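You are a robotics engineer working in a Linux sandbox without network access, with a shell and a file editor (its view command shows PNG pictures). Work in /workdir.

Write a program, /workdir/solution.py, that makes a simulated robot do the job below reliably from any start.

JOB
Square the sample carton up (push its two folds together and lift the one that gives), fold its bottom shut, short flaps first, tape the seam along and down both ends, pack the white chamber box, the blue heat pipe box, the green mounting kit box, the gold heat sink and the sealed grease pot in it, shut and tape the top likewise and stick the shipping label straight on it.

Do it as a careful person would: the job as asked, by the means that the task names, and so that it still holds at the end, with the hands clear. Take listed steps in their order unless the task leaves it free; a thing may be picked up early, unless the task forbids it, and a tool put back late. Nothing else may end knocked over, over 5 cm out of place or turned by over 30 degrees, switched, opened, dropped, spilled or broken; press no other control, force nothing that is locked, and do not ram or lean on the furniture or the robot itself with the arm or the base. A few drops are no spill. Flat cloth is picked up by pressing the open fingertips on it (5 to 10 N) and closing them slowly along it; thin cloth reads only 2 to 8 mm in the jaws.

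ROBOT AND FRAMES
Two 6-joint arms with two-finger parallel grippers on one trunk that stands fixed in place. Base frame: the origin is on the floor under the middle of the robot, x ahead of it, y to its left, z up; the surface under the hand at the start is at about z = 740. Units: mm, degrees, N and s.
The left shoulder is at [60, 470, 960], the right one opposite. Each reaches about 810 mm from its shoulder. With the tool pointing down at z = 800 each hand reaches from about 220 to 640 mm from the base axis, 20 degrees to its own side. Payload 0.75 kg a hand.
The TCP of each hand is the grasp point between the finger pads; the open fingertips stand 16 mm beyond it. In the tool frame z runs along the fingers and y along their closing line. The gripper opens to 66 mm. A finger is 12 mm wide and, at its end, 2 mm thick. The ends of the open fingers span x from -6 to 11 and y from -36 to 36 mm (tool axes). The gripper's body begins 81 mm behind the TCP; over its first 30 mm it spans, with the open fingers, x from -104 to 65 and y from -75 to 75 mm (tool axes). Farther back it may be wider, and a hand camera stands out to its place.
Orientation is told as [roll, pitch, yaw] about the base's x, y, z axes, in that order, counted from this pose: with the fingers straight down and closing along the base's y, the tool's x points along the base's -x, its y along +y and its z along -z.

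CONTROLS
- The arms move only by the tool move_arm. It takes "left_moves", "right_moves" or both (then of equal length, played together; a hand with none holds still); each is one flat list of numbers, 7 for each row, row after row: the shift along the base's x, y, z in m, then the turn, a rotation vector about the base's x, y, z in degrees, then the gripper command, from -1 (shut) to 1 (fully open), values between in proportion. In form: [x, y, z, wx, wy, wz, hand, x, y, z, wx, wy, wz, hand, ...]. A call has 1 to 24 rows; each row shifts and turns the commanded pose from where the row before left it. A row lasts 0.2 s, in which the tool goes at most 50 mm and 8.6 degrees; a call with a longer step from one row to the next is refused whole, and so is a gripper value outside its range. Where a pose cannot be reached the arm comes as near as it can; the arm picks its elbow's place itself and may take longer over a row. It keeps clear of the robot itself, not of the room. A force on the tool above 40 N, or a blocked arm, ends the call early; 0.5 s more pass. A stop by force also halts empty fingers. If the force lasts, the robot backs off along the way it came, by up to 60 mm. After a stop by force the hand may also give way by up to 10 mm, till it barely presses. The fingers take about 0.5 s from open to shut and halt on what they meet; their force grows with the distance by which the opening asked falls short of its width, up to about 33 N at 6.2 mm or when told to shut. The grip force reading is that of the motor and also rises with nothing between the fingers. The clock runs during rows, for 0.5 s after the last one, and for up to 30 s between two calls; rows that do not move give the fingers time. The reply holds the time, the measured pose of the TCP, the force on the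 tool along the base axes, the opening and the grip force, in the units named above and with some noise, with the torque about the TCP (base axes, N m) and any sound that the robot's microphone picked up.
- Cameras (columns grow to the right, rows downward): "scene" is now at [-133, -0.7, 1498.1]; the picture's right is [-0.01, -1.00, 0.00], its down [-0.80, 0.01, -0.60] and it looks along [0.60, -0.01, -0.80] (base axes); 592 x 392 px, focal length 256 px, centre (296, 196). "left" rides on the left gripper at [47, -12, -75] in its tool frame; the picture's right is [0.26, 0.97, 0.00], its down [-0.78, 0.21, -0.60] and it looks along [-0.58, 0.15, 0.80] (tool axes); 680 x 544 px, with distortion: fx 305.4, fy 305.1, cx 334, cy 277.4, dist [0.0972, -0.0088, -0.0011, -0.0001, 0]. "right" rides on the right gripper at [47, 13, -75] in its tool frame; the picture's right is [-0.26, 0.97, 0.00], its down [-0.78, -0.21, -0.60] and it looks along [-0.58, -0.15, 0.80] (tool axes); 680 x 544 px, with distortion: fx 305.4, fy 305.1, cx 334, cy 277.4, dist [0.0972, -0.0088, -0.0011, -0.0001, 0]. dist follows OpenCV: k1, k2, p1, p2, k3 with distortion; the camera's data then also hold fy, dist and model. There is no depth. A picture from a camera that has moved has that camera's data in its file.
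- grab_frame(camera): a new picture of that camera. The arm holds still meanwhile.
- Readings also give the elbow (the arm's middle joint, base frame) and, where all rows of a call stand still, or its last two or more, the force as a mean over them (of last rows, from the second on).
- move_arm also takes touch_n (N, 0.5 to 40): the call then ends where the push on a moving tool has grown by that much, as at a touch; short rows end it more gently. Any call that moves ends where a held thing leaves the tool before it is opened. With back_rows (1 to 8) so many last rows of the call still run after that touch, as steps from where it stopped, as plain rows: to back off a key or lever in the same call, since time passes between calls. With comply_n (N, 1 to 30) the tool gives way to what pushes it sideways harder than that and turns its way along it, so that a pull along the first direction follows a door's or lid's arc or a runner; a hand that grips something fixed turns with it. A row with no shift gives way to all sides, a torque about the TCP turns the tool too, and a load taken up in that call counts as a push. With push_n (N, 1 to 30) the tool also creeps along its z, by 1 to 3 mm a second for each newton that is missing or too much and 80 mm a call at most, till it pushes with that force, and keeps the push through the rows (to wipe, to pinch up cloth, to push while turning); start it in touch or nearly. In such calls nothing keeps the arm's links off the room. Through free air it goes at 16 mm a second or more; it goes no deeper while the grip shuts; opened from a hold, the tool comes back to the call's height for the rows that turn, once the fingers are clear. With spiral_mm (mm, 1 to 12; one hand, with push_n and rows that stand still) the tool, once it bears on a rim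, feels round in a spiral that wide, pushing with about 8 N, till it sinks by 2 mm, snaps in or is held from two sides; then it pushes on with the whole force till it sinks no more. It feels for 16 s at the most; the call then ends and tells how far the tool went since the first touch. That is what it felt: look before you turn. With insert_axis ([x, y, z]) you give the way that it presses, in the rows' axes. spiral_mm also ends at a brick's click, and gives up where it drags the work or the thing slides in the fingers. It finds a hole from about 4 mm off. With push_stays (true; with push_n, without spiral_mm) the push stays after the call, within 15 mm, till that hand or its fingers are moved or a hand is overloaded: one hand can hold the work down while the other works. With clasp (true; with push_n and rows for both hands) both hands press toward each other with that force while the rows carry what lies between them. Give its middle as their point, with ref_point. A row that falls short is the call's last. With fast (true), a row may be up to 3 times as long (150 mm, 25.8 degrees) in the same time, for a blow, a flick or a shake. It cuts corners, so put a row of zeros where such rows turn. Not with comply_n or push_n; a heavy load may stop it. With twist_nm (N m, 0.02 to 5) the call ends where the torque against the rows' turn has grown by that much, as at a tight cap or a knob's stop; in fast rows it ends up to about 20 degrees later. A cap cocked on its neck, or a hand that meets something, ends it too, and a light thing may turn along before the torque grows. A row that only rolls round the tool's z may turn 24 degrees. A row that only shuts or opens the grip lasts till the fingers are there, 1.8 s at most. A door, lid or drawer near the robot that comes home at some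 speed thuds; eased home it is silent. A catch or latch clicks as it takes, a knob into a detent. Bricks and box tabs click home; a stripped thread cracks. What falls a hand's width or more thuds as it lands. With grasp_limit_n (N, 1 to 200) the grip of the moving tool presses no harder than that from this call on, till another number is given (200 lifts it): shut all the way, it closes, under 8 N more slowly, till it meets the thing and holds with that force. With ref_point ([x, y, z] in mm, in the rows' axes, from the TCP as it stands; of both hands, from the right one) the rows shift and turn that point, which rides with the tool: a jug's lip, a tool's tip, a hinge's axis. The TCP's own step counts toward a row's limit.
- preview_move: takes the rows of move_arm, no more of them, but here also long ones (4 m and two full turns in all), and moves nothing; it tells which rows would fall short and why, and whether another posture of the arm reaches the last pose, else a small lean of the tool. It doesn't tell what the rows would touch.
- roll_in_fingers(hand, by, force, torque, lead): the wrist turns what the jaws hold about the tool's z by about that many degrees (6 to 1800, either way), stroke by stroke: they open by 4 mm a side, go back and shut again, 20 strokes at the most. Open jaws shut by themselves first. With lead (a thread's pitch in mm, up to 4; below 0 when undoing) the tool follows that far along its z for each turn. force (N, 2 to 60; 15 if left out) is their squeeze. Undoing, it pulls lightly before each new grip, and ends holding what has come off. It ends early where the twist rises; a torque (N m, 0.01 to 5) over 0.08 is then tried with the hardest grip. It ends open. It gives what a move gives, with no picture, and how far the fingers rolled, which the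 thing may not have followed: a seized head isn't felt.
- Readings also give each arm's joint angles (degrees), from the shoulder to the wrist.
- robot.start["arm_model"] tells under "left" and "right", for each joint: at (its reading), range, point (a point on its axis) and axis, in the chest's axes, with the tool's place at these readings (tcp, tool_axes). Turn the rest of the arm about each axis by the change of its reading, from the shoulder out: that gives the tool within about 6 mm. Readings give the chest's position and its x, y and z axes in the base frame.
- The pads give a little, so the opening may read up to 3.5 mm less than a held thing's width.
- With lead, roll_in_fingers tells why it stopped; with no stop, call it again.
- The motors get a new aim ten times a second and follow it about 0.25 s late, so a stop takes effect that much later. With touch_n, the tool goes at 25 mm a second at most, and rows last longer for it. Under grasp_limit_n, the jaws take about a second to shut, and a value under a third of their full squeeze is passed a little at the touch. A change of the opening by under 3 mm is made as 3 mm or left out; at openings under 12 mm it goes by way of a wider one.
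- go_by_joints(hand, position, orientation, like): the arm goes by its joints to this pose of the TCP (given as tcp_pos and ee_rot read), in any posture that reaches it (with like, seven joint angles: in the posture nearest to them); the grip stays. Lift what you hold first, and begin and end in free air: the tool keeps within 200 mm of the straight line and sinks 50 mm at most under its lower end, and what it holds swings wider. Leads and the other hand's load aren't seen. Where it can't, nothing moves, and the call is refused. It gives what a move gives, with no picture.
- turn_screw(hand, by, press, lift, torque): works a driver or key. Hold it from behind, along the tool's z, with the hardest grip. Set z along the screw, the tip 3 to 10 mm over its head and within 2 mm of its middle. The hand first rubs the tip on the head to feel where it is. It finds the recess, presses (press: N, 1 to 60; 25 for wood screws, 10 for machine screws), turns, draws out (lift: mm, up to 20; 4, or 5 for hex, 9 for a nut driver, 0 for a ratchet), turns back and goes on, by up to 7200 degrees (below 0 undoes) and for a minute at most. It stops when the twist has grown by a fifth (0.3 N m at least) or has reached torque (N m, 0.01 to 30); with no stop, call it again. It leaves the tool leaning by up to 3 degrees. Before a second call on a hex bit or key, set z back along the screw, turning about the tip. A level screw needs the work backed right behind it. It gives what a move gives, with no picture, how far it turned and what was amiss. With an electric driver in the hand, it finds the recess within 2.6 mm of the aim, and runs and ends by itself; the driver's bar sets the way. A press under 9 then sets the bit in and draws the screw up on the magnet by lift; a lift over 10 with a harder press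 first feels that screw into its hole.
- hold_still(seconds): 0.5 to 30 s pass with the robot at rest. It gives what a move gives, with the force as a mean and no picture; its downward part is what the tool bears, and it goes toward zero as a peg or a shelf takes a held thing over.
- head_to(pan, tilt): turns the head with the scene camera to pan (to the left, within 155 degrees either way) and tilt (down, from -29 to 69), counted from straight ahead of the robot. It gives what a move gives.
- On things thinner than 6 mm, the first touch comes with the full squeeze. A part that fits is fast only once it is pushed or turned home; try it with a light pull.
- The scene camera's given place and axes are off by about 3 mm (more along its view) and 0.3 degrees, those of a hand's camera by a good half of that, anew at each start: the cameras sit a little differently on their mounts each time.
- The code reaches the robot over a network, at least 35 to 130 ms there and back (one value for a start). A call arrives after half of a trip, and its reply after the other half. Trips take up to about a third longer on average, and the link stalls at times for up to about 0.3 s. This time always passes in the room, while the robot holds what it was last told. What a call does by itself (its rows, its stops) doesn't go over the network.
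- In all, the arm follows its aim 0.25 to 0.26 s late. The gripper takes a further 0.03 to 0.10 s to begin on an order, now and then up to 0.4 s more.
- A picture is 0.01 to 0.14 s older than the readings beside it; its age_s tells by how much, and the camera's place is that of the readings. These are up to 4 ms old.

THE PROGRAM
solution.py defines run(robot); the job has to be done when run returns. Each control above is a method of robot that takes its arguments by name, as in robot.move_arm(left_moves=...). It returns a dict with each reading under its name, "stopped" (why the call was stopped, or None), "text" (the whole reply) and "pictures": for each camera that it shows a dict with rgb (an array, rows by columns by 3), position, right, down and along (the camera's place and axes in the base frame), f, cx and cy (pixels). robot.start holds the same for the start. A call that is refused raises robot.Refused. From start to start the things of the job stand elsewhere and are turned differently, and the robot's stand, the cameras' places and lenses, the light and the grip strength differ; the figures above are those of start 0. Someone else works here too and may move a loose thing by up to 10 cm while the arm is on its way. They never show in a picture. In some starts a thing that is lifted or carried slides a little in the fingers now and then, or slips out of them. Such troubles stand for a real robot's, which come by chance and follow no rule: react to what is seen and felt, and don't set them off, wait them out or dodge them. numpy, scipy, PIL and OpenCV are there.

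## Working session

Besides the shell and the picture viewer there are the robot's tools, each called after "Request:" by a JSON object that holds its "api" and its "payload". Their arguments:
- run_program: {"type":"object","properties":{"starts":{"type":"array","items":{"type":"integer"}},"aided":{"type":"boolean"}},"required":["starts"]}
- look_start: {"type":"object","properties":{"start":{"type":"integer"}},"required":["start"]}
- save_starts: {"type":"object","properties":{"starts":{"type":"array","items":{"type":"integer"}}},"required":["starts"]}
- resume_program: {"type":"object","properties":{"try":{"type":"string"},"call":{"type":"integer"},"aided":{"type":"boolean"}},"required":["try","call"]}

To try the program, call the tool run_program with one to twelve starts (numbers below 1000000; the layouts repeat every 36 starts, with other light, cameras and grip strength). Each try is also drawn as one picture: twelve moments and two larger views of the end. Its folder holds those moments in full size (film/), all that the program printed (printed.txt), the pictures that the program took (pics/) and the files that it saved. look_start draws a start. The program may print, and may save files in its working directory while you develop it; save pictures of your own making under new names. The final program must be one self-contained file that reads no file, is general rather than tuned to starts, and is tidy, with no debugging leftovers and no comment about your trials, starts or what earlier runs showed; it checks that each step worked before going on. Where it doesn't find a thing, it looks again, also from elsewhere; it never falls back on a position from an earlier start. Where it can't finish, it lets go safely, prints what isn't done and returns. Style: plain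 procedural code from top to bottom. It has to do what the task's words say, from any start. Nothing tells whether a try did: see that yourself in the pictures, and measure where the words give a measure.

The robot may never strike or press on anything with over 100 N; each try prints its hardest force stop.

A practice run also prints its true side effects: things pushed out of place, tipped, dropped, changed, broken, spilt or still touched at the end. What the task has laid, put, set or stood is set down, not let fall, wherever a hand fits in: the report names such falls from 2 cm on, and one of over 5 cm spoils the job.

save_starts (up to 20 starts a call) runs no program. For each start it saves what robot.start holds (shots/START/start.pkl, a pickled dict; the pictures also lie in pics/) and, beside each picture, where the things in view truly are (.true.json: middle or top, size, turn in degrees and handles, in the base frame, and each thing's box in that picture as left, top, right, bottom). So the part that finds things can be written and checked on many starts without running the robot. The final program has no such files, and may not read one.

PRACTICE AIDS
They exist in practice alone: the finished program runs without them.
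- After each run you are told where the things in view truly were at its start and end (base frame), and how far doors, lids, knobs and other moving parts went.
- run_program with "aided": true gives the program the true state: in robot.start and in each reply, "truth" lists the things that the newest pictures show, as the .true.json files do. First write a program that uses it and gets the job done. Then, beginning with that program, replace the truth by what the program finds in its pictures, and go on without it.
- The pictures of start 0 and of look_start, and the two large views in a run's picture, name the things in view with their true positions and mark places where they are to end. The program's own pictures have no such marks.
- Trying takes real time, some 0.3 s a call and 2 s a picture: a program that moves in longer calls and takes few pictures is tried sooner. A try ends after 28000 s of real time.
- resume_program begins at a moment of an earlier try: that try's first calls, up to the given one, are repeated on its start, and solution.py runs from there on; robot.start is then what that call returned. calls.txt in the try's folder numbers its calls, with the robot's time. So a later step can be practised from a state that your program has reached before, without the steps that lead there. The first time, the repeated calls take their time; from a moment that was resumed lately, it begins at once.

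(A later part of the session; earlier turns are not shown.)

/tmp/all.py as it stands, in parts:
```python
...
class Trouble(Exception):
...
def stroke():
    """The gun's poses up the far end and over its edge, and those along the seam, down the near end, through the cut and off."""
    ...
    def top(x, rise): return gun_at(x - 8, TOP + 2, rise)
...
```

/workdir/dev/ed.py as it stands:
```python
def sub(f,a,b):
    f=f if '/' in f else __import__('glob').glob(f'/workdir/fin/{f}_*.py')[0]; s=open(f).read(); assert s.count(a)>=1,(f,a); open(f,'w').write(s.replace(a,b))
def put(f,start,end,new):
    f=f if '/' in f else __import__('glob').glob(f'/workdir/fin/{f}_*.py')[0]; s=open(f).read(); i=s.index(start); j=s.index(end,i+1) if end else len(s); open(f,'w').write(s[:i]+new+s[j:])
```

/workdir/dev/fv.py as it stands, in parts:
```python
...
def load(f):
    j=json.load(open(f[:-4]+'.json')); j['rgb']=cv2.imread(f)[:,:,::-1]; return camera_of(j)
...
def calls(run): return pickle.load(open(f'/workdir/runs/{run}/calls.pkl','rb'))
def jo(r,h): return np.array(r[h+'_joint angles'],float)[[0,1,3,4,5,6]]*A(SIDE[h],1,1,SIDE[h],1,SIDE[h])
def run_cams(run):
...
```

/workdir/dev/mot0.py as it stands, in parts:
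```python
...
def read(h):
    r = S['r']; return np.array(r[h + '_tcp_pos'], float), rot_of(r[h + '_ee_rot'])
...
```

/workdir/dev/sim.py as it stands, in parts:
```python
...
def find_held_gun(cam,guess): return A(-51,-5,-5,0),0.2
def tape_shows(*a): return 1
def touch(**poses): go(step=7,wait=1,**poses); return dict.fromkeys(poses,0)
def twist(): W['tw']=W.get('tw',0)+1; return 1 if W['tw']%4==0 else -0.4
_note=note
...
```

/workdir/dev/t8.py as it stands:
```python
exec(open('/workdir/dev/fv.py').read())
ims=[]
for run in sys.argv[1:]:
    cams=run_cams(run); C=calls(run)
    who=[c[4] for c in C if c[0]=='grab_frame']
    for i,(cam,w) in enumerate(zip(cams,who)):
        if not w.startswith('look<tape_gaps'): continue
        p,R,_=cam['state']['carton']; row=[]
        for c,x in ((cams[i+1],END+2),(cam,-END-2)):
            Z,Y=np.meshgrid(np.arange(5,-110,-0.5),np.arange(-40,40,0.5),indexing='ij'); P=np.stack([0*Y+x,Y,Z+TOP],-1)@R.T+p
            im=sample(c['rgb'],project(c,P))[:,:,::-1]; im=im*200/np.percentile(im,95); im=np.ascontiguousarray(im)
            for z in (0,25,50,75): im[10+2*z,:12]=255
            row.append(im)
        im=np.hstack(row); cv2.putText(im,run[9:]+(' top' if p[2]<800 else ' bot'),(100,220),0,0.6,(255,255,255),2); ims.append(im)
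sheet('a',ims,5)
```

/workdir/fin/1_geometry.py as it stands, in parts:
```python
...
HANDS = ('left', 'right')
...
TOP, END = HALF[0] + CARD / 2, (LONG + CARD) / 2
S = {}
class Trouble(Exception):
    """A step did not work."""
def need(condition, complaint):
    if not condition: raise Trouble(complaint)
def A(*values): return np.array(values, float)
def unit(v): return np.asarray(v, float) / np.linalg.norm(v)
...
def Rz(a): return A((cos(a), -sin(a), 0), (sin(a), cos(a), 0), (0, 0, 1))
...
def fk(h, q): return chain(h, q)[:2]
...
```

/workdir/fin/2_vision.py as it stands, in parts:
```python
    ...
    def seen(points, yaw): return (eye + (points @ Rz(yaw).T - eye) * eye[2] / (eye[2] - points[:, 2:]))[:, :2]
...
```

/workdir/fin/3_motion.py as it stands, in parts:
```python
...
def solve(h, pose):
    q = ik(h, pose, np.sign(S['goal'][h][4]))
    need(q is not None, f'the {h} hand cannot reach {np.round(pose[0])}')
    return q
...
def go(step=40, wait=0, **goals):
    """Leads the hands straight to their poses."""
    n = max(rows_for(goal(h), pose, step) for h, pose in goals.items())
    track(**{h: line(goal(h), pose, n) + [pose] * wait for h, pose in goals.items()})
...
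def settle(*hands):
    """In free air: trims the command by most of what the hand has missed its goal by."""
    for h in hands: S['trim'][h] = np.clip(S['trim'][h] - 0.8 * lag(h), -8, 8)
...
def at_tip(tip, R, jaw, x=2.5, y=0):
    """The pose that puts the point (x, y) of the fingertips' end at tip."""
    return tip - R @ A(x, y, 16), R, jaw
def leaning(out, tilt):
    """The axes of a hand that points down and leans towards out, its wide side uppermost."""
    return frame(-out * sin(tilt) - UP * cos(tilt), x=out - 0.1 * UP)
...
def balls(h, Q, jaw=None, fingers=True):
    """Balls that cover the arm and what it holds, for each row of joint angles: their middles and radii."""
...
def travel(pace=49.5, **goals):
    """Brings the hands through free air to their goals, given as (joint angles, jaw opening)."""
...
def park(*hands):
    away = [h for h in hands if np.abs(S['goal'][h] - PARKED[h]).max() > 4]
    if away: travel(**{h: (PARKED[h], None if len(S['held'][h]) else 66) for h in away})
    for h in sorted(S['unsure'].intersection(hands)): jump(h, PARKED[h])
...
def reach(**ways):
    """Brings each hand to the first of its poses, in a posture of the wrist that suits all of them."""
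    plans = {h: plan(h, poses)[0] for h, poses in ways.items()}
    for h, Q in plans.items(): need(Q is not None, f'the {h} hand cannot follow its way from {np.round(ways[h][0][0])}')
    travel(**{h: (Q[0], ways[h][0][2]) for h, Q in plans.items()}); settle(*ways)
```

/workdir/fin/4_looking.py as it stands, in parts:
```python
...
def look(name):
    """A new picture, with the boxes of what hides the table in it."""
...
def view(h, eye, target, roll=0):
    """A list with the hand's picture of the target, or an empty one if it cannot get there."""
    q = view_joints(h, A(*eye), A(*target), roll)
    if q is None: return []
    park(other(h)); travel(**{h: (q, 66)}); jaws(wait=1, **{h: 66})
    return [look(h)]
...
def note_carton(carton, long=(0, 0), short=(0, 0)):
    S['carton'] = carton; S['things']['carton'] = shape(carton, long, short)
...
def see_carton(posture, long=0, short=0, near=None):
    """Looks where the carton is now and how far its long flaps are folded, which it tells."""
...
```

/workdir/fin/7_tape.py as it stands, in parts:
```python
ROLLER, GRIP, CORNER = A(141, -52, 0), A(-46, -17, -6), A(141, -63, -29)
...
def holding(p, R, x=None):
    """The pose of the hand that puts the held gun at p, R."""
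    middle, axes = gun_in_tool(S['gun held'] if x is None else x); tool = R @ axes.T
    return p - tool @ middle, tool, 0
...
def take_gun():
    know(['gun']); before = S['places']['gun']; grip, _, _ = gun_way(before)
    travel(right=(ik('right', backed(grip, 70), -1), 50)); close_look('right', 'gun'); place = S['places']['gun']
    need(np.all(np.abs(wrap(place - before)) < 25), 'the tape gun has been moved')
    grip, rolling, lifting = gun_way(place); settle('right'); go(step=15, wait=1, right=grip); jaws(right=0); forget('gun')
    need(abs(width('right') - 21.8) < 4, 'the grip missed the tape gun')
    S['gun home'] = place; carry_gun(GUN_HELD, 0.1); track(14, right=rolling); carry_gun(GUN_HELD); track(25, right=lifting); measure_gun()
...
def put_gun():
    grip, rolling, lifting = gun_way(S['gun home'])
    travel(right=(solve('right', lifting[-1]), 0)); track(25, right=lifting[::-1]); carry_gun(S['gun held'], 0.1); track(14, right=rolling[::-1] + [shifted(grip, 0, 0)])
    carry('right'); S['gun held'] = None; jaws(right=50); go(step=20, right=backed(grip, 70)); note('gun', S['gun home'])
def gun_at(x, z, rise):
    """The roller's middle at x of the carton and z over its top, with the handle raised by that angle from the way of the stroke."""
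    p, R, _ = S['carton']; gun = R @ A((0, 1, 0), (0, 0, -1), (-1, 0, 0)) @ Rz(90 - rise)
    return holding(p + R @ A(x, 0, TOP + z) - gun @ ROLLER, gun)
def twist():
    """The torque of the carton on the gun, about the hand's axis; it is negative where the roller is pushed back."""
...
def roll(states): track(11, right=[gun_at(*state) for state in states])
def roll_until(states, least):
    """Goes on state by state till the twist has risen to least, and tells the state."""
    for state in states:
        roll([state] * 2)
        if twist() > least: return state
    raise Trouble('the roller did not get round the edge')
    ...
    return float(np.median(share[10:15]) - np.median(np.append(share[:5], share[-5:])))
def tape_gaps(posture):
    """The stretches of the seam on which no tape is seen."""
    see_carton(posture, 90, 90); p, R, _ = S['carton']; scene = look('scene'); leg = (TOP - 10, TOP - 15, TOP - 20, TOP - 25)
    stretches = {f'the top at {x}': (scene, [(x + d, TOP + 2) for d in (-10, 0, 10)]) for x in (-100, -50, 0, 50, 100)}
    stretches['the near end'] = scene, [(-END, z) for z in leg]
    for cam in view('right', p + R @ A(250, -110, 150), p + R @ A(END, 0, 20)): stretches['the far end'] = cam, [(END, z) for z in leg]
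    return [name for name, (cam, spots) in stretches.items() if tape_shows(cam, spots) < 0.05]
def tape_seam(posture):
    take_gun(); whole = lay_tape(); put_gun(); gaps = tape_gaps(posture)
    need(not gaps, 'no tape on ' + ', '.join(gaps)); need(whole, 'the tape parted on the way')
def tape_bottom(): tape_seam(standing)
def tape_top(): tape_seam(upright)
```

```bash
cd /workdir; grep -n "share" fin/2_vision.py | head -3 | cut -c1-260; cat > dev/t11.py <<'E'
exec(open('/workdir/dev/fv.py').read())
for run in sorted(glob.glob(f'/workdir/runs/{sys.argv[1]}_start*'),key=lambda s:int(s.split('t')[-1])):
    run=run.split('/')[-1]; C=calls(run); who=[c[4] for c in C if c[0]=='grab_frame']
    if not any(w.startswith('look<tape_gaps') for w in who): continue
    cams=run_cams(run)
    for i,(cam,w) in enumerate(zip(cams,who)):
        if not w.startswith('look<tape_gaps'): continue
        S['carton']=cam['state']['carton']
        def f(c,sp): return '%2.0f'%(100*tape_shows(c,sp))
        print(run[4:],'top' if S['carton'][0][2]<800 else 'bot','far',*[f(cams[i+1],[(END+2,TOP-z+d) for d in (-4,0,4)]) for z in (10,30,50)],'| top',*[f(cam,[(x+d,TOP+2) for d in (-4,0,4)]) for x in range(110,-111,-20)],'| near',*[f(cam,[(-END-2,TOP-z+d) for d in (-4,0,4)]) for z in (10,30,50)])
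E
python3 dev/t11.py 030; python3 dev/t8.py $(cd runs; ls -d 030_start* | grep -vE "start(1|2|9|13)$")
```

```text
10:    return dict(p=A(*picture['position']), R=u @ v, lens=lens, dist=A(*picture.get('dist', [0] * 5)), rgb=rgb, warm=warm, share=warm / (red + 12), light=light, dark=0.3 * np.percentile(light, 90), blind=[])
38:    """Points along the boards' edges: board, axis of the edge, and place in shares of the half sizes."""
63:    warm, share, light = (map_coordinates(cam[k], [at[..., 1], at[..., 0]], order=1, cval=0) for k in ('warm', 'share', 'light'))
start0 bot far 35 33 37 | top 35 28 29 30 30 30 29 29 29 30  0 -0 | near 23 24 22
start0 bot far 33 34 37 | top 34 29 29 29 29 30 29 29 29 29 29 29 | near 28 25 23
start3 bot far 19 15 12 | top 48 43 43 43 43 43 43 43 42 42 42 42 | near 44 42 40
start3 top far 20 16 21 | top 46 41 42 41 41 41 40 40 39 40 40 40 | near 39 36 28
start4 bot far 26 25 26 | top 46 38 38 39 39 39 39 39 38 38 38 38 | near 32 30 28
start4 top far 24 23 26 | top 44 39 40 40 40 38 38 38 37 37 37 37 | near 26 25 24
start5 bot far 21 19 19 | top 48 43 43 43 43 43 43 43 43 43 42 43 | near 43 40  4
start5 top far 18 17 21 | top 45 42 43 43 42 42 41 41 41 40 41 41 | near  5 -2 19
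start5 top far 19 16 21 | top 46 43 43 43 42 42 42 41 41 41 41 41 | near 32 34 32
start6 bot far -3 -1 35 | top -5 -1 -1  0 -1  1  0  2 -0  0  1 -5 | near 32 33 29
start8 bot far 28 29  1 | top  5 12 19 20 12 -11  2 -5 23 26  0 -6 | near -1 -0 28
start8 bot far 28 28 29 | top 46 41 40 41 41 41 41 41 41 41 41 41 | near  8  1 28
start15 bot far 29 28 32 | top 42 34 35 37 37 37 36 35 37 39 40 40 | near 11  1 -1
start15 top far 22 11 17 | top 39 33 33 33 33 34 34 34 34 35 39 41 | near 23 16 15
start22 bot far 27 27 26 | top 45 42 42 42 42 42 42 42 41 41 41 42 | near 35 34 32
start22 top far 25 23 23 | top 46 43 42 43 42 42 42 42 41 41 41 42 | near 33 28 27
start22 top far 23 22 25 | top 46 43 43 43 42 42 42 42 42 41 42 42 | near 32 27 24
```

View /workdir/v/a.png

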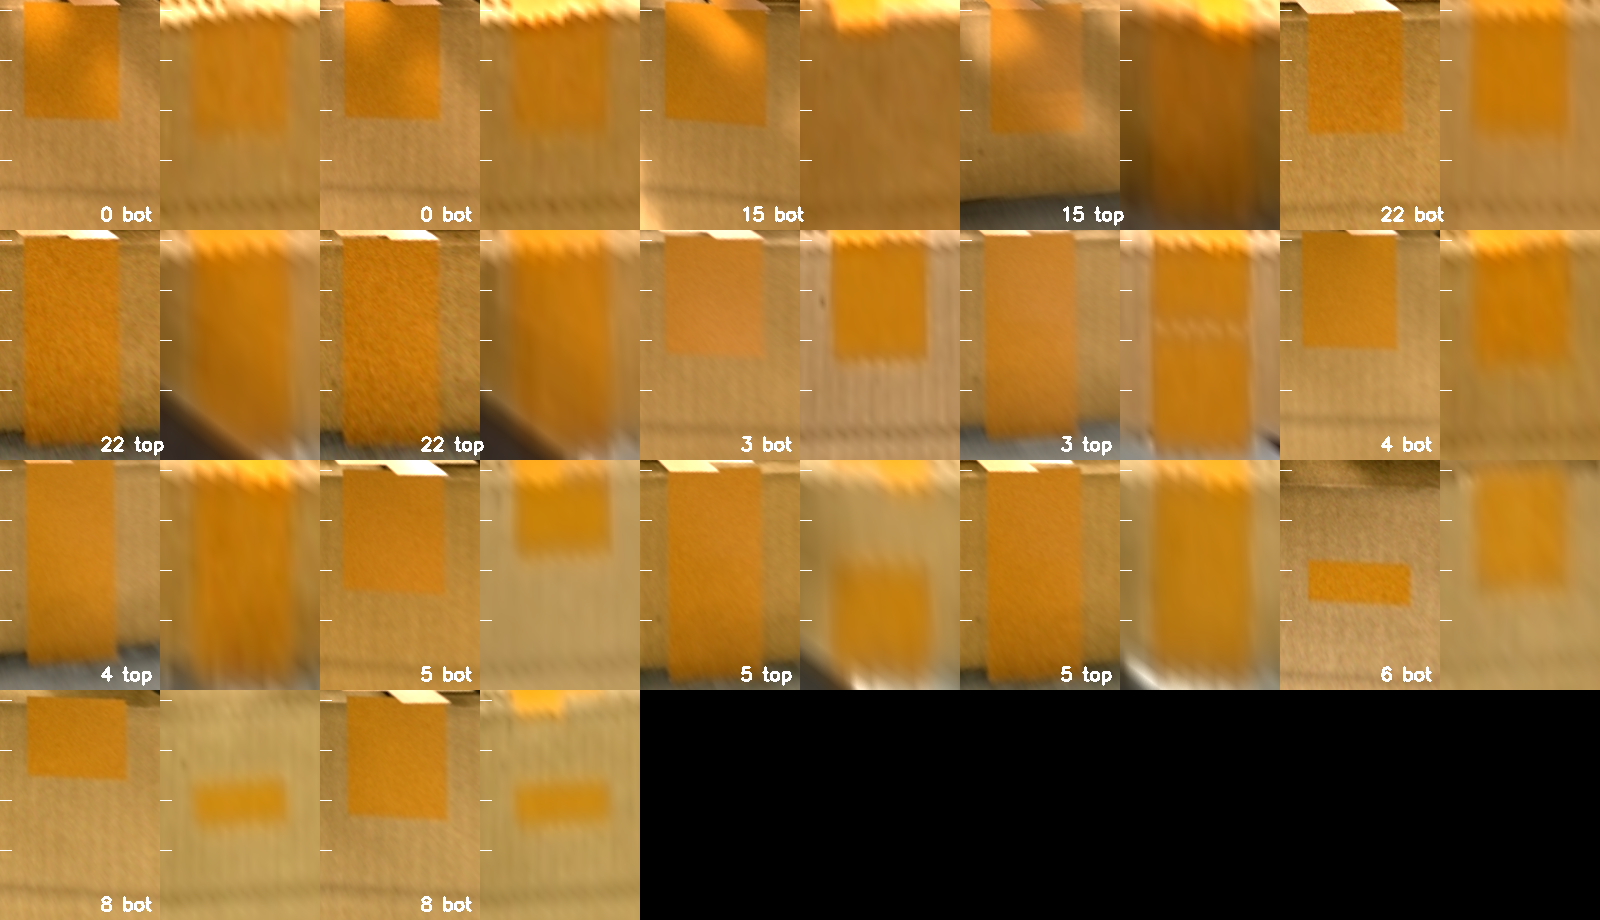

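```bash
cd /workdir; cp -r fin fin_bak2; cat > /tmp/e.py <<'E'
exec(open('/workdir/dev/ed.py').read())
put('7','def gun_at','def twist','''def gun_at(x, z, rise):
    """The roller's middle at x of the carton and z over its top, with the handle raised by that angle from the way of the stroke."""
    p, R, _ = S['carton']; gun = R @ A((0, 1, 0), (0, 0, -1), (-1, 0, 0)) @ Rz(90 - rise)
    return holding(p + R @ A(x, S['aside'], TOP + z) - gun @ ROLLER, gun)
''')
put('7','def roll_until','def tape_shows','''def roll_until(states, low, high):
    """Goes on state by state till the twist lies between low and high, and tells the state."""
    for state in states:
        roll([state] * 2)
        if low < twist() < high: return state
    raise Trouble('the roller did not find the end of the carton')
def up_far_end():
    """Presses the roller on the far end, rolls the tape up till it springs over the edge, and sets it on the top."""
    x, low, _ = roll_until([(END + 22 - by, -66 + 0.55 * by, 128) for by in range(0, 56, 4)], -9, -0.4)
    roll([(x - 3, z, 127) for z in np.linspace(low + 6, -4, 5)])
    _, z, _ = roll_until([(x - 3, z, 126) for z in range(4, 60, 4)], -0.2, 9)
    for z in (z + 9, z + 18, z + 27):
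        roll([(x - 3, z, 122), (x - 4, z, 110), (x - 5, z / 2, 106), (x - 6, 0, 102), (x - 10, -5, 98), (85, -6, 92), (85, -6, 92)])
        if twist() > -0.45: return
        roll([(x - 6, 0, 104)])
    raise Trouble('the roller did not get onto the top')
def along_top():
    """Rolls the tape along the seam and off its end. The lower the handle, the more the gun gives, so the deeper it is led."""
    def state(x):
        rise = np.interp(x, (-END, -70, 85), (38, 54, 92))
        return x, np.interp(rise, (38, 45, 60, 80), (-17, -16, -13, -7)), rise
    roll([state(x) for x in np.linspace(75, -END, 19)])
    return roll_until([state(-END - x) for x in range(5, 70, 4)], -0.25, 9)
def down_near_end(x, z, _):
    """Brings the roller back against the near end, rolls down it, and tips the gun till its blade cuts."""
    S['aside'] += 8; roll([(x, z + 1, 30), (x, z + 3, 20)])
    x, z, _ = roll_until([(x + by, z + 3 + 0.6 * by, 20) for by in range(6, 60, 4)], 0.42, 9)
    roll([(x + 3 + 0.12 * by, z - by, 20 + by / 6) for by in (0, 8, 16, 24, 32, 40, 40)])
    for rise in range(33, 70, 6):
        roll([(x + 6 + rise / 10, z - 36 - rise / 6, rise)] * 2)
        if S['reply']['text'].rstrip().endswith('snap'): break
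    roll([(x - 2, z - 46, rise), (x - 16, z - 46, rise), (x - 30, z - 40, 50), (x - 40, z - 20, 50), (x - 46, 30, 50)])
    return rise < 69
def lay_tape():
    """The left hand holds the flaps down, first across the seam and then beside it, while the right draws the gun along."""
    p, R, _ = S['carton']; S['aside'] = -5
    def across(z): return at_tip(p + R @ A(-75, 0, TOP + z), leaning(-R[:, 0], 25), 66, 8)
    def beside(z, y=60): return at_tip(p + R @ A(0, y, TOP + z), leaning(R[:, 1], 42), 66, 8)
    reach(left=[across(75)]); go(step=12, wait=1, left=across(-16)); note_carton(S['carton'], (90, 90), (90, 90))
    travel(right=(solve('right', gun_at(END + 44, -20, 120)), 0)); roll([(END + 40, z, 128) for z in (-68, -62, -62, -62)]); settle('right')
    up_far_end()
    go(step=15, left=across(25)); go(left=beside(25)); go(step=12, wait=1, left=beside(-20, 69))
    cut = down_near_end(*along_top()); go(step=15, left=beside(10)); go(left=beside(60)); park('left')
    return cut
''')
put('7','def tape_gaps','def tape_bottom','''def tape_gaps(posture):
    """The stretches of the seam on which no tape is seen."""
    see_carton(posture, 90, 90); p, R, _ = S['carton']; scene = look('scene')
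    far = view('right', p + R @ A(250, -110, 150), p + R @ A(END, 0, 20)) or view('right', p + R @ A(200, -150, 190), p + R @ A(END, 0, 20))
    spots = [('the top', scene, [(x + d, TOP + 2) for d in (-4, 0, 4)]) for x in range(-110, 111, 20)]
    for name, cams, x in (('the far end', far, END + 2), ('the near end', [scene], -END - 2)):
        spots += [(name, cam, [(x, TOP - z + d) for d in (-3, 0, 3)]) for z in (15, 31, 50) for cam in cams]
    return sorted({name for name, cam, where in spots if tape_shows(cam, where) < 0.07})
def tape_seam(posture):
    see_carton(posture, 70, 90); take_gun(); cut = lay_tape(); put_gun(); gaps = tape_gaps(posture)
    need(not gaps, 'tape is lacking on ' + ' and '.join(gaps)); need(cut, 'the tape was not cut')
''')
E
python3 /tmp/e.py; python3 - <<'E'
import pickle
C=pickle.load(open('/workdir/runs/030_start3/calls.pkl','rb'))
print(C[170][2]['text'][-500:])
E
grep -n "def find_carton" -A22 fin/2_vision.py
```

```text
_tcp_pos: [160.7, 45.3, 1047.3]
right_ee_rot: [-94.9, -34.4, 164.7]
right_force: [-2.4, 12.1, -11.7]
right_ft_torque: [0.67, 0.51, -0.06]
right_width: 23.8
right_finger_force: 32.9
right_joint angles: [83.2, 10.8, 0.0, 123.8, 14.8, -49.6, -66.1]
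right_elbow: [74.0, -356.0, 1244.1]
right joints allow a turn about the tool's z of: [240.0, -100.0]
chest position: [-0.2, 0.1, 959.9]
chest axes: [[1.0, 0.0, 0.0003], [0.0, 1.0, -0.0001], [-0.0003, 0.0001, 1.0]]
head pan, tilt: [-0.1, 52.0]
heard: snap
111:def find_carton(cam, posture, near, angles, long, short):
112-    """Fits x, y, yaw, the walls' angle and the long flaps' folds, close to near. Also tells how well that fits."""
113-    shifts = level_grid(0, (-132, 133, -132, 133), 6).reshape(-1, 3); tried = []
114-    for angle in angles:
115-        for turn in range(-30, 31, 5):
116-            score, x, y = search_outline(cam, shape(posture(near[0], near[1], near[2] + turn, angle), (long, long), (short, short)), shifts)
117-            tried.append((score - abs(turn) / 600, near[0] + x, near[1] + y, near[2] + turn, angle, long, long))
118-    spread = [10, 10, 4, 12 if posture is lying else 2] + [12 if long % 90 else 4] * 2
119-    return fit_outline(lambda x: ([cam], shape(posture(*x[:4]), x[4:], (short, short))), A(*max(tried)[1:]), spread, [6, 4, 3, 2], gap=9)
120-def find_leaflet(cam):
121-    """The leaning instruction board, told by its nine drawings of the carton: a list with its box, or an empty one."""
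122-    drawings = A((153, 220), (51, 225), (-52, 229), (-151, 231), (153, 135), (52, 139), (-49, 129), (101, 50), (-100, 49))
123-    spots = np.vstack([middle + ring(0, 0, 0, 1)[::2, :2] * size for size in (A(14, 12), A(24, 20), A(52, 44)) for middle in drawings])
124-    weight = np.repeat(A(1.5, 1.5, -3), len(spots) // 3) / len(spots); even = balanced(cam)
125-    brown = np.clip((even[..., 0] - even[..., 2]) / (even[..., 0] + 0.1) / 0.2, 0, 1); feet = level_grid(TABLE, (560, 880, -240, 280), 6).reshape(-1, 3); best = (0.3, [])
126-    for yaw in range(-12, 13, 3):
127-        R = Rz(yaw) @ Ry(29); score = sample(brown, project(cam, feet[:, None] + spots @ R[:, 1:].T)) @ weight
128-        if score.max() > best[0]: best = score.max(), [(feet[score.argmax()] + 150 * R[:, 2], R, A(6, 214, 154))]
129-    return best[1]
130-def find_table(cam):
131-    """The x of the table's near edge, as far as it can be seen, and the y of its left edge."""
132-    light = np.log(cam['light'] + 20)
133-    rise = np.median(np.diff(top_view(cam, light, TABLE, (190, 310, -600, 420), 4), axis=0), axis=1)
```

```bash
cd /workdir; cat > dev/t12.py <<'E'
exec(open('/workdir/dev/fv.py').read())
def I(v): return ' '.join('%.0f'%x for x in v)
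for run in sorted(glob.glob(f'/workdir/runs/{sys.argv[1]}_start*'),key=lambda s:int(s.split('t')[-1])):
    C=calls(run.split('/')[-1]); out=[]; was=False
    for i,(name,kw,r,st,who) in enumerate(C):
        if 'touch<square_up' in who: was=True; n=0; continue
        if not was or not who.startswith('square_up') or name!='move_arm': continue
        n+=1
        if n>int(sys.argv[2]): was=False; out.append('\n   '); continue
        P={h:fk(h,jo(r,h)+st['offset'][h]) for h in HANDS}; l=P['right'][0]-fk('right',st['goal']['right'])[0]
        tips={h:P[h][0]+P[h][1]@A(0,0,16) for h in HANDS}; tips['right']=tips['right']+P['right'][1][:,1]*np.sign(-P['right'][1][1,1])*r['right_width']/2
        ang=[t.get('now') for t in r.get('truth',[]) if 'wall' in t['name'] or 'fold' in t['name']]
        out.append('| l%s d%.0f F%.0f%s'%(I(l[1:]),np.linalg.norm(tips['right']-tips['left']),np.linalg.norm(r['right_force']),'!' if r['stopped'] else ''))
    print(run[-7:].strip('_start'),*out,end='\n' if not out or out[-1][0]!='\n' else '')
E
python3 dev/t12.py 030 8
```

```text
0 | l2 2 d435 F8 | l-9 -4 d410 F22 | l-12 -5 d409 F20 | l-11 -3 d405 F18 | l6 23 d302 F24 | l7 23 d383 F24 | l3 18 d282 F19 | l1 -1 d401 F7
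1
2 | l1 3 d437 F7 | l-9 -3 d410 F26 | l-12 -5 d409 F20 | l-10 -2 d405 F19 | l-91 -13 d380 F4! | l-81 -8 d371 F4! | l-2 -1 d441 F5 | l1 1 d436 F6 | l-8 -3 d410 F20 | l-11 -1 d409 F19 | l-9 0 d405 F16 | l2 4 d295 F12 | l3 0 d392 F4 | l0 -0 d291 F11 | l1 0 d401 F6
3 | l1 2 d434 F6 | l-13 -3 d413 F26 | l-16 -8 d412 F19 | l-15 -4 d408 F18 | l2 23 d304 F20 | l3 23 d386 F19 | l2 17 d282 F20 | l-1 -3 d402 F5
4 | l1 1 d436 F7 | l-10 -2 d409 F21 | l-12 -5 d408 F17 | l-11 -1 d405 F14 | l4 24 d306 F23 | l4 24 d386 F23 | l-0 16 d285 F18 | l-2 0 d404 F6
5 | l0 1 d435 F6 | l-12 -2 d411 F28 | l-15 -7 d411 F21 | l-15 -4 d408 F20 | l2 25 d308 F22 | l4 25 d389 F22 | l1 16 d287 F18 | l-1 -3 d405 F5
6 | l2 4 d435 F6 | l-11 -3 d414 F29 | l-16 -1 d415 F9 | l-19 -3 d415 F8 | l-11 22 d325 F18 | l-10 21 d413 F18 | l-11 20 d307 F19 | l-13 4 d427 F6
8 | l2 3 d437 F8 | l-8 -3 d409 F23 | l-12 -6 d409 F17 | l-9 -3 d404 F13 | l3 24 d305 F20 | l5 24 d388 F20 | l2 18 d285 F20 | l1 -2 d404 F5
9 | l2 3 d436 F8 | l-9 -1 d409 F27 | l-10 -5 d407 F21 | l-10 -4 d405 F17 | l6 26 d309 F27 | l7 27 d384 F28 | l4 21 d280 F25 | l1 -2 d402 F7
13 | l3 4 d432 F7 | l-10 -7 d412 F23 | l-14 -11 d412 F19 | l-17 -12 d412 F16 | l-17 14 d328 F7! | l-16 12 d326 F38 | l0 -9 d357 F2!
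15 | l1 1 d436 F8 | l-9 -2 d409 F24 | l-12 -5 d408 F20 | l-11 -3 d404 F19 | l4 23 d305 F26 | l5 23 d384 F25 | l1 10 d285 F17 | l2 -3 d398 F7
22 | l3 0 d432 F7 | l-12 -3 d411 F30 | l-15 -7 d410 F23 | l-15 -5 d407 F22 | l5 25 d302 F20 | l5 25 d381 F20 | l4 7 d281 F16 | l1 1 d397 F5
```

```bash
cd /workdir; cat > dev/t13.py <<'E'
exec(open('/workdir/dev/fv.py').read())
def I(v): return ' '.join('%.0f'%x for x in v)
for run in sorted(glob.glob(f'/workdir/runs/{sys.argv[1]}_start*'),key=lambda s:int(s.split('t')[-1])):
    C=calls(run.split('/')[-1]); out=[]
    for i,(name,kw,r,st,who) in enumerate(C):
        if not who.startswith('clasp<'+sys.argv[2]) or name!='move_arm': continue
        P={h:fk(h,jo(r,h)+st['offset'][h]) for h in HANDS}; l={h:P[h][0]-fk(h,st['goal'][h])[0] for h in HANDS}; n=unit(P['left'][0]-P['right'][0])
        if max(np.linalg.norm(r[h+'_force']) for h in HANDS)<13 and not r['stopped']: continue
        out.append('| s%.0f z%.0f,%.0f F%.0f,%.0f%s'%((l['left']-l['right'])@n/2,l['left'][2],l['right'][2],np.linalg.norm(r['left_force']),np.linalg.norm(r['right_force']),'!' if r['stopped'] else ''))
    if out: print(run[-7:].strip('_start'),*out)
E
python3 dev/t13.py 030 stand_up; python3 dev/t13.py 030 turn_over; cat dev/t10.py | head -20; python3 dev/t10.py 030_start3 030_start4 | cut -c1-220
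```

```text
0 | s14 z-0,-0 F36,34 | s14 z-3,1 F25,26
3 | s16 z1,-2 F35,36 | s15 z1,-1 F25,22
4 | s14 z0,1 F37,37 | s14 z-4,-2 F28,28
5 | s15 z-1,1 F38,37 | s15 z-1,2 F31,28
6 | s17 z-1,0 F34,38 | s17 z-3,0 F23,21
8 | s14 z-2,2 F36,35 | s14 z1,0 F27,25
15 | s14 z-1,-1 F38,38 | s13 z-3,-1 F26,28
22 | s16 z-1,-0 F1,3! | s16 z-1,-0 F1,1! | s15 z-2,-0 F34,38 | s15 z1,-1 F29,29
0 | s14 z1,0 F29,34 | s16 z136,136 F18,20 | s17 z1,9 F5,2! | s17 z-2,7 F6,2!
3 | s-1 z-0,2 F13,9 | s17 z-0,-1 F30,36 | s18 z136,135 F18,23 | s18 z-1,-9 F21,25
4 | s15 z0,-0 F28,31 | s16 z131,136 F20,22 | s16 z-0,-9 F19,22
5 | s14 z-1,-1 F26,31 | s15 z135,133 F19,21 | s17 z9,-10 F28,26
15 | s14 z-0,-1 F29,34 | s15 z136,135 F16,21 | s16 z19,-9 F30,24
22 | s15 z-1,-1 F27,36 | s17 z138,135 F18,23 | s17 z9,-11 F26,24
exec(open('/workdir/dev/fv.py').read())
def I(v): return str(np.round(v).astype(int).tolist()).replace(',','')
for run in sys.argv[1:]:
    C=calls(run); n=0
    for i,(name,kw,r,st,who) in enumerate(C):
        if who.startswith('jaws<set_down<move_good') and st['carton'][0][2]<800 and st['carton'][1][2,2]>.9:
            name,kw,r,st,who=C[i-1]; h='left' if 'left_moves' in kw else 'right'; p,R=fk(h,jo(r,h)+st['offset'][h]); g=fk(h,st['goal'][h])[0]; cp,cR,_=st['carton']
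            T={t['name']:t for t in r.get('truth',[])}; nm=list(SLOTS)[n]; n+=1; t=[v for k,v in T.items() if nm in k]; c=T.get('sample carton')
            cc=min((A(*c['centre'])+k*86*cR[:,1] for k in (-1,1)),key=lambda v:np.linalg.norm(v-cp)) if c else cp
            print(run[9:],i,nm,h[0],'tcp',I(cR.T@(p-cp)+A(0,0,TOP)),'lag',I(cR.T@(p-g)),'cam side',I(10*cR.T@R[:,0]),'F',I(cR.T@A(*r[h+'_force'])),'thing',t and (I(cR.T@(A(*t[0]['centre'])-cc)+A(0,0,TOP)),t[0]['tilt']),'c',c and I(cR.T@(cc-cp)),[round(T.get(f'sample carton {w} top flap',{}).get('now',999)) for w in ('front','back','left','right')])
3 213 white l tcp [-39 -25 46] lag [-1 -2 14] cam side [0 -10 1] F [-15 9 21] thing ('[-44 -30 22]', 0) c [1 -1 -1] [-44, 999, 999, 0]
3 224 gold l tcp [38 -40 42] lag [0 0 6] cam side [0 9 -3] F [-13 7 8] thing ('[34 -41 23]', 0) c [1 -1 -1] [-44, 999, 0, 999]
3 236 green l tcp [38 44 40] lag [0 1 5] cam side [0 -10 -1] F [-9 3 9] thing ('[32 41 23]', 1) c [1 -1 -1] [999, -53, 0, 999]
3 247 pot l tcp [-38 58 42] lag [0 0 4] cam side [0 -10 -1] F [-7 6 12] thing ('[-46 60 25]', 0) c [3 -7 -1] [999, -60, 999, 0]
3 258 blue l tcp [0 -13 66] lag [-1 -1 5] cam side [-10 0 -1] F [-11 5 8] thing ('[-6 -8 51]', 1) c [3 -7 -1] [-44, 999, 999, 999]
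4 223 white l tcp [-38 -29 35] lag [0 -1 3] cam side [0 10 -1] F [-2 1 6] thing ('[-39 -23 23]', 1) c [8 1 -1] [-47, 999, 999, 0]
4 234 gold l tcp [39 -35 37] lag [1 1 3] cam side [0 -10 2] F [0 1 6] thing ('[38 -36 24]', 1) c [8 1 -1] [-45, 999, 0, 999]
4 252 green l tcp [38 42 35] lag [0 3 1] cam side [0 10 1] F [-6 4 4] thing ('[36 47 24]', 1) c [8 1 -1] [999, -45, 0, 999]
4 264 pot l tcp [-36 60 53] lag [2 3 14] cam side [0 -10 -1] F [-13 11 25] thing ('[-39 62 37]', 1) c [9 -2 -1] [999, -50, 999, 0]
4 275 blue l tcp [-4 -14 62] lag [0 -2 3] cam side [10 0 0] F [1 -1 6] thing ('[-2 -8 51]', 0) c [9 -3 -1] [-45, 999, 999, 999]
```

```bash
cd /workdir; cut -c1-200 runs/030_start1/log.txt | tail -22; cat > /tmp/a.py <<'E'
exec(open('/workdir/dev/fv.py').read())
import pickle
for run in sorted(glob.glob('/workdir/runs/0[23]*_start*')):
    try: C=pickle.load(open(run+'/calls.pkl','rb'))
    except: continue
    for i,c in enumerate(C):
        r=c[2]
        if "robot's body" in r['text'] and len(c)==5:
            for h in HANDS:
                if h+'_moves' in c[1]:
                    q=jo(r,h); p,R=fk(h,q); m,rad=balls(h,q,66) if 0 else (None,None)
                    print(run[-11:],i+1,h,p.round(),R[:,0].round(1),R[:,2].round(1),[l for l in r['text'].splitlines() if 'body' in l][0][:150],c[4])
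E
python3 /tmp/a.py
```

```text
1 == survey 1.1 cpu 0
38 cal [0.3 0.3 -0.2 -1.4 0.4 0.9] [0.5 0.2 0 -2.7 1.5 -1.8] err 
40 carton [284 -80 -90 2] [0 0] 0.99 err  [0 0 0 -0]
57 seek gun 6 [367 -429 12] 0.66 err [-2 2 2]
57 seek label 6 [683 -319 -78] 1.43 err [-6 -4 0]
57 seek blue 6 [402 227 95] 1.99 err [-2 -3 0]
57 seek green 6 [532 -60 165] 1.6 err [-2 -3 0]
57 seek white 6 [241 276 117] 1.28 err [0 -3 0]
57 seek gold 6 [330 180 94] 0.76 err [-1 -3 1]
57 seek pot 6 [478 204 148] 2.9 err [-3 -3 0]
57 == clear_table 83 cpu 19
60 see white 1 [239 274 117] 0.94 err [-2 -5 0]
60 JUMPED white chamber box [241 279 754] [309 323 754] move_good<set_aside<clear_table
62 TEXT left hand out of reach, approached as far as the arm can: row 2 (row 2: the arm would meet the robot's body; short by 9.0 mm and 0.0 degrees) move_good<set_aside<clear_table
63 TEXT left hand out of reach, approached as far as the arm can: row 1 (row 1: the arm would meet the robot's body; short by 9.0 mm and 0.0 degrees) move_good<set_aside<clear_table
63 TROUBLE a pose was out of reach @ play<track<move_good<set_aside<clear_table
70 see white 1 [246 280 126] 0.29 err [-63 -43 9]
70 TROUBLE the white is not where it was @ close_look<move_good<set_aside<clear_table
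74 GAVE UPTraceback (most recent call last):
  File "/tmp/a.py", line 8, in <module>
    if "robot's body" in r['text'] and len(c)==5:
                         ~^^^^^^^^
KeyError: 'text'
```

```bash
cd /workdir; sed -i "s/r\['text'\] and/r.get('text','') and/" /tmp/a.py; python3 /tmp/a.py; grep -h "JUMPED" runs/030_*/log.txt | cut -c1-150; grep -h -B3 -A3 "JUMPED" runs/030_start[04]/log.txt | cut -c1-170; grep -n "^def locate" -A32 fin/2_vision.py
```

```text
/030_start1 62 left [242. 271. 787.] [-0.4  0.9  0.1] [-0.   0.1 -1. ] left hand out of reach, approached as far as the arm can: row 2 (row 2: the arm would meet the robot's body; short by 9.0 mm and 0.0 degrees) move_good<set_aside<clear_table
/030_start1 63 left [242. 271. 787.] [-0.4  0.9  0.1] [-0.   0.1 -1. ] left hand out of reach, approached as far as the arm can: row 1 (row 1: the arm would meet the robot's body; short by 9.0 mm and 0.0 degrees) move_good<set_aside<clear_table
60 JUMPED white chamber box [241 279 754] [309 323 754] move_good<set_aside<clear_table
283 JUMPED sealed grease pot [341 77 781] [350 71 763] jaws<set_down<move_good
160 JUMPED white chamber box [289 298 754] [288 389 754] square_up<_run_code<_run_module_as_main
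160 JUMPED blue heat pipe box [437 298 753] [436 355 753] square_up<_run_code<_run_module_as_main
160 JUMPED gold heat sink [363 373 755] [364 396 755] square_up<_run_code<_run_module_as_main
271 JUMPED sealed grease pot [322 79 779] [323 77 764] jaws<set_down<move_good
71 JUMPED white chamber box [278 203 754] [358 192 754] travel<move_good<set_aside
264 JUMPED sealed grease pot [341 79 776] [346 78 763] jaws<set_down<move_good
60 == clear_table 99 cpu 20
62 see gold 1 [479 213 55] 0.91 err [-7 0 1]
71 put gold left 0 [335 470 755] high -0.59 err [3 0 0] 0 0
71 JUMPED white chamber box [278 203 754] [358 192 754] travel<move_good<set_aside
73 see white 1 [283 211 84] 0.26 err [-75 19 1]
73 TROUBLE the white is not where it was @ close_look<move_good<set_aside<clear_table
81 seek white 2 [353 194 83] 1.21 err [-5 2 0]
--
245 see green 1 [541 184 37] 0.92 err [-6 1 0]
254 put green left 5 [395 32 763] high -2.45 err [9 4 -1] 0 0
257 see pot 1 [455 426 104] 0.84 err [-7 2 1]
264 JUMPED sealed grease pot [341 79 776] [346 78 763] jaws<set_down<move_good
266 put pot left -5 [332 78 765] high 11 err [15 -1 -2] 21 9
268 see blue 1 [540 368 73] 0.68 err [-6 0 0]
277 put blue left 0 [338 1 791] high -0.63 err [6 -2 -2] -1 1
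191:def locate(cams, name, hide, near=None, by=45, floor=TABLE):
192-    """(x, y, yaw) of a thing, anywhere on the table or close to near, and how much of it the pictures show together."""
193-    yaws = {'gun': np.arange(0, 360, 8), 'label': np.arange(-200, -9, 8), 'blue': np.arange(0, 180, 8)}.get(name, np.arange(0, 180, 12))
194-    box = AREA if near is None else (near[0] - by, near[0] + by, near[1] - by, near[1] + by)
195-    for cell, by in ((3 if name in ('pot', 'white') else 4, 20), (2, 5), (1, 0)):
196-        score = np.zeros((1, 1, 1)) + sum(np.maximum(scores(cam, name, box, cell, yaws, hide, floor) - 0.2, 0) for cam in cams) / 0.8
197-        k, i, j = np.unravel_index(score.argmax(), score.shape); x, y, yaw = box[0] + i * cell, box[2] + j * cell, yaws[k]
198-        box = (x - by, x + by + 0.5, y - by, y + by + 0.5)
199-        if cell == 2: yaws = yaw + np.arange(-7, 8)
200-        elif name not in SIZES: yaws = yaw + np.arange(-12, 13, 3)
201-    return A(x, y, yaw), float(score.max())
202-def gun_in_tool(x):
203-    """The gun's middle and axes in the tool's frame, from the gripped point's x and z and the gun's pitch and twist."""
204-    R = Rx(180) @ Ry(x[2]) @ Rz(x[3])
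205-    return -R @ A(x[0], -17, x[1]), R
206-def find_held_gun(cam, guess):
207-    """Fits gun_in_tool so that handle and roll fill their red and orange in the hand's picture. Also tells the mean miss."""
208-    r, g, b = cv2.GaussianBlur(cam['rgb'], (0, 0), 1.5).transpose(2, 0, 1); rows, columns = np.indices(r.shape)
209-    tail = (rows > 350) & (columns > 290) & (columns < 450); head = (rows < 340) & (columns < 400)
210-    def patch(mask):
211-        if not mask.any(): return mask
212-        _, labels, stats, _ = cv2.connectedComponentsWithStats(cv2.morphologyEx((mask & (r > 0.55 * np.median(r[mask]))).astype(np.uint8), cv2.MORPH_OPEN, np.ones((9, 9))))
213-        return labels == 1 + np.append(stats[1:, cv2.CC_STAT_AREA], 0).argmax()
214-    def border(mask, beside): return mask & (cv2.dilate(beside.astype(np.uint8), np.ones((7, 7))) > 0) & (rows % 3 == 0) & (columns % 3 == 0)
215-    red, orange = patch(tail & (r > 2.2 * np.maximum(g, b) + 12)), patch(head & (r > 3 * b + 15) & (g > 0.42 * r))
216-    groups = (border(red, ~red), border(orange, ~orange), border(~red & (rows > 400), red) | border(~orange & (rows > 170), orange))
217-    if min(mask.sum() for mask in groups) < 10: return A(*guess), 99.0
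218-    eye, axes = cam['mount']; depths = np.geomspace(25, 260, 110)[:, None, None]
219-    samples = [eye + depths * rays(dict(cam, R=axes), np.argwhere(mask)[:, ::-1]) for mask in groups]
220-    def gaps(points, x):
221-        middle, R = gun_in_tool(x); p = (points - middle) @ R
222-        handle = box_gap(p, [(A(-89.5, -17, 0), np.eye(3), A(60.5, 6.5, 12))]) - 4
223-        roll = np.maximum(np.hypot(p[..., 0] - 33, p[..., 1] - 8) - 54, np.abs(p[..., 2] - 1) - 24)
```

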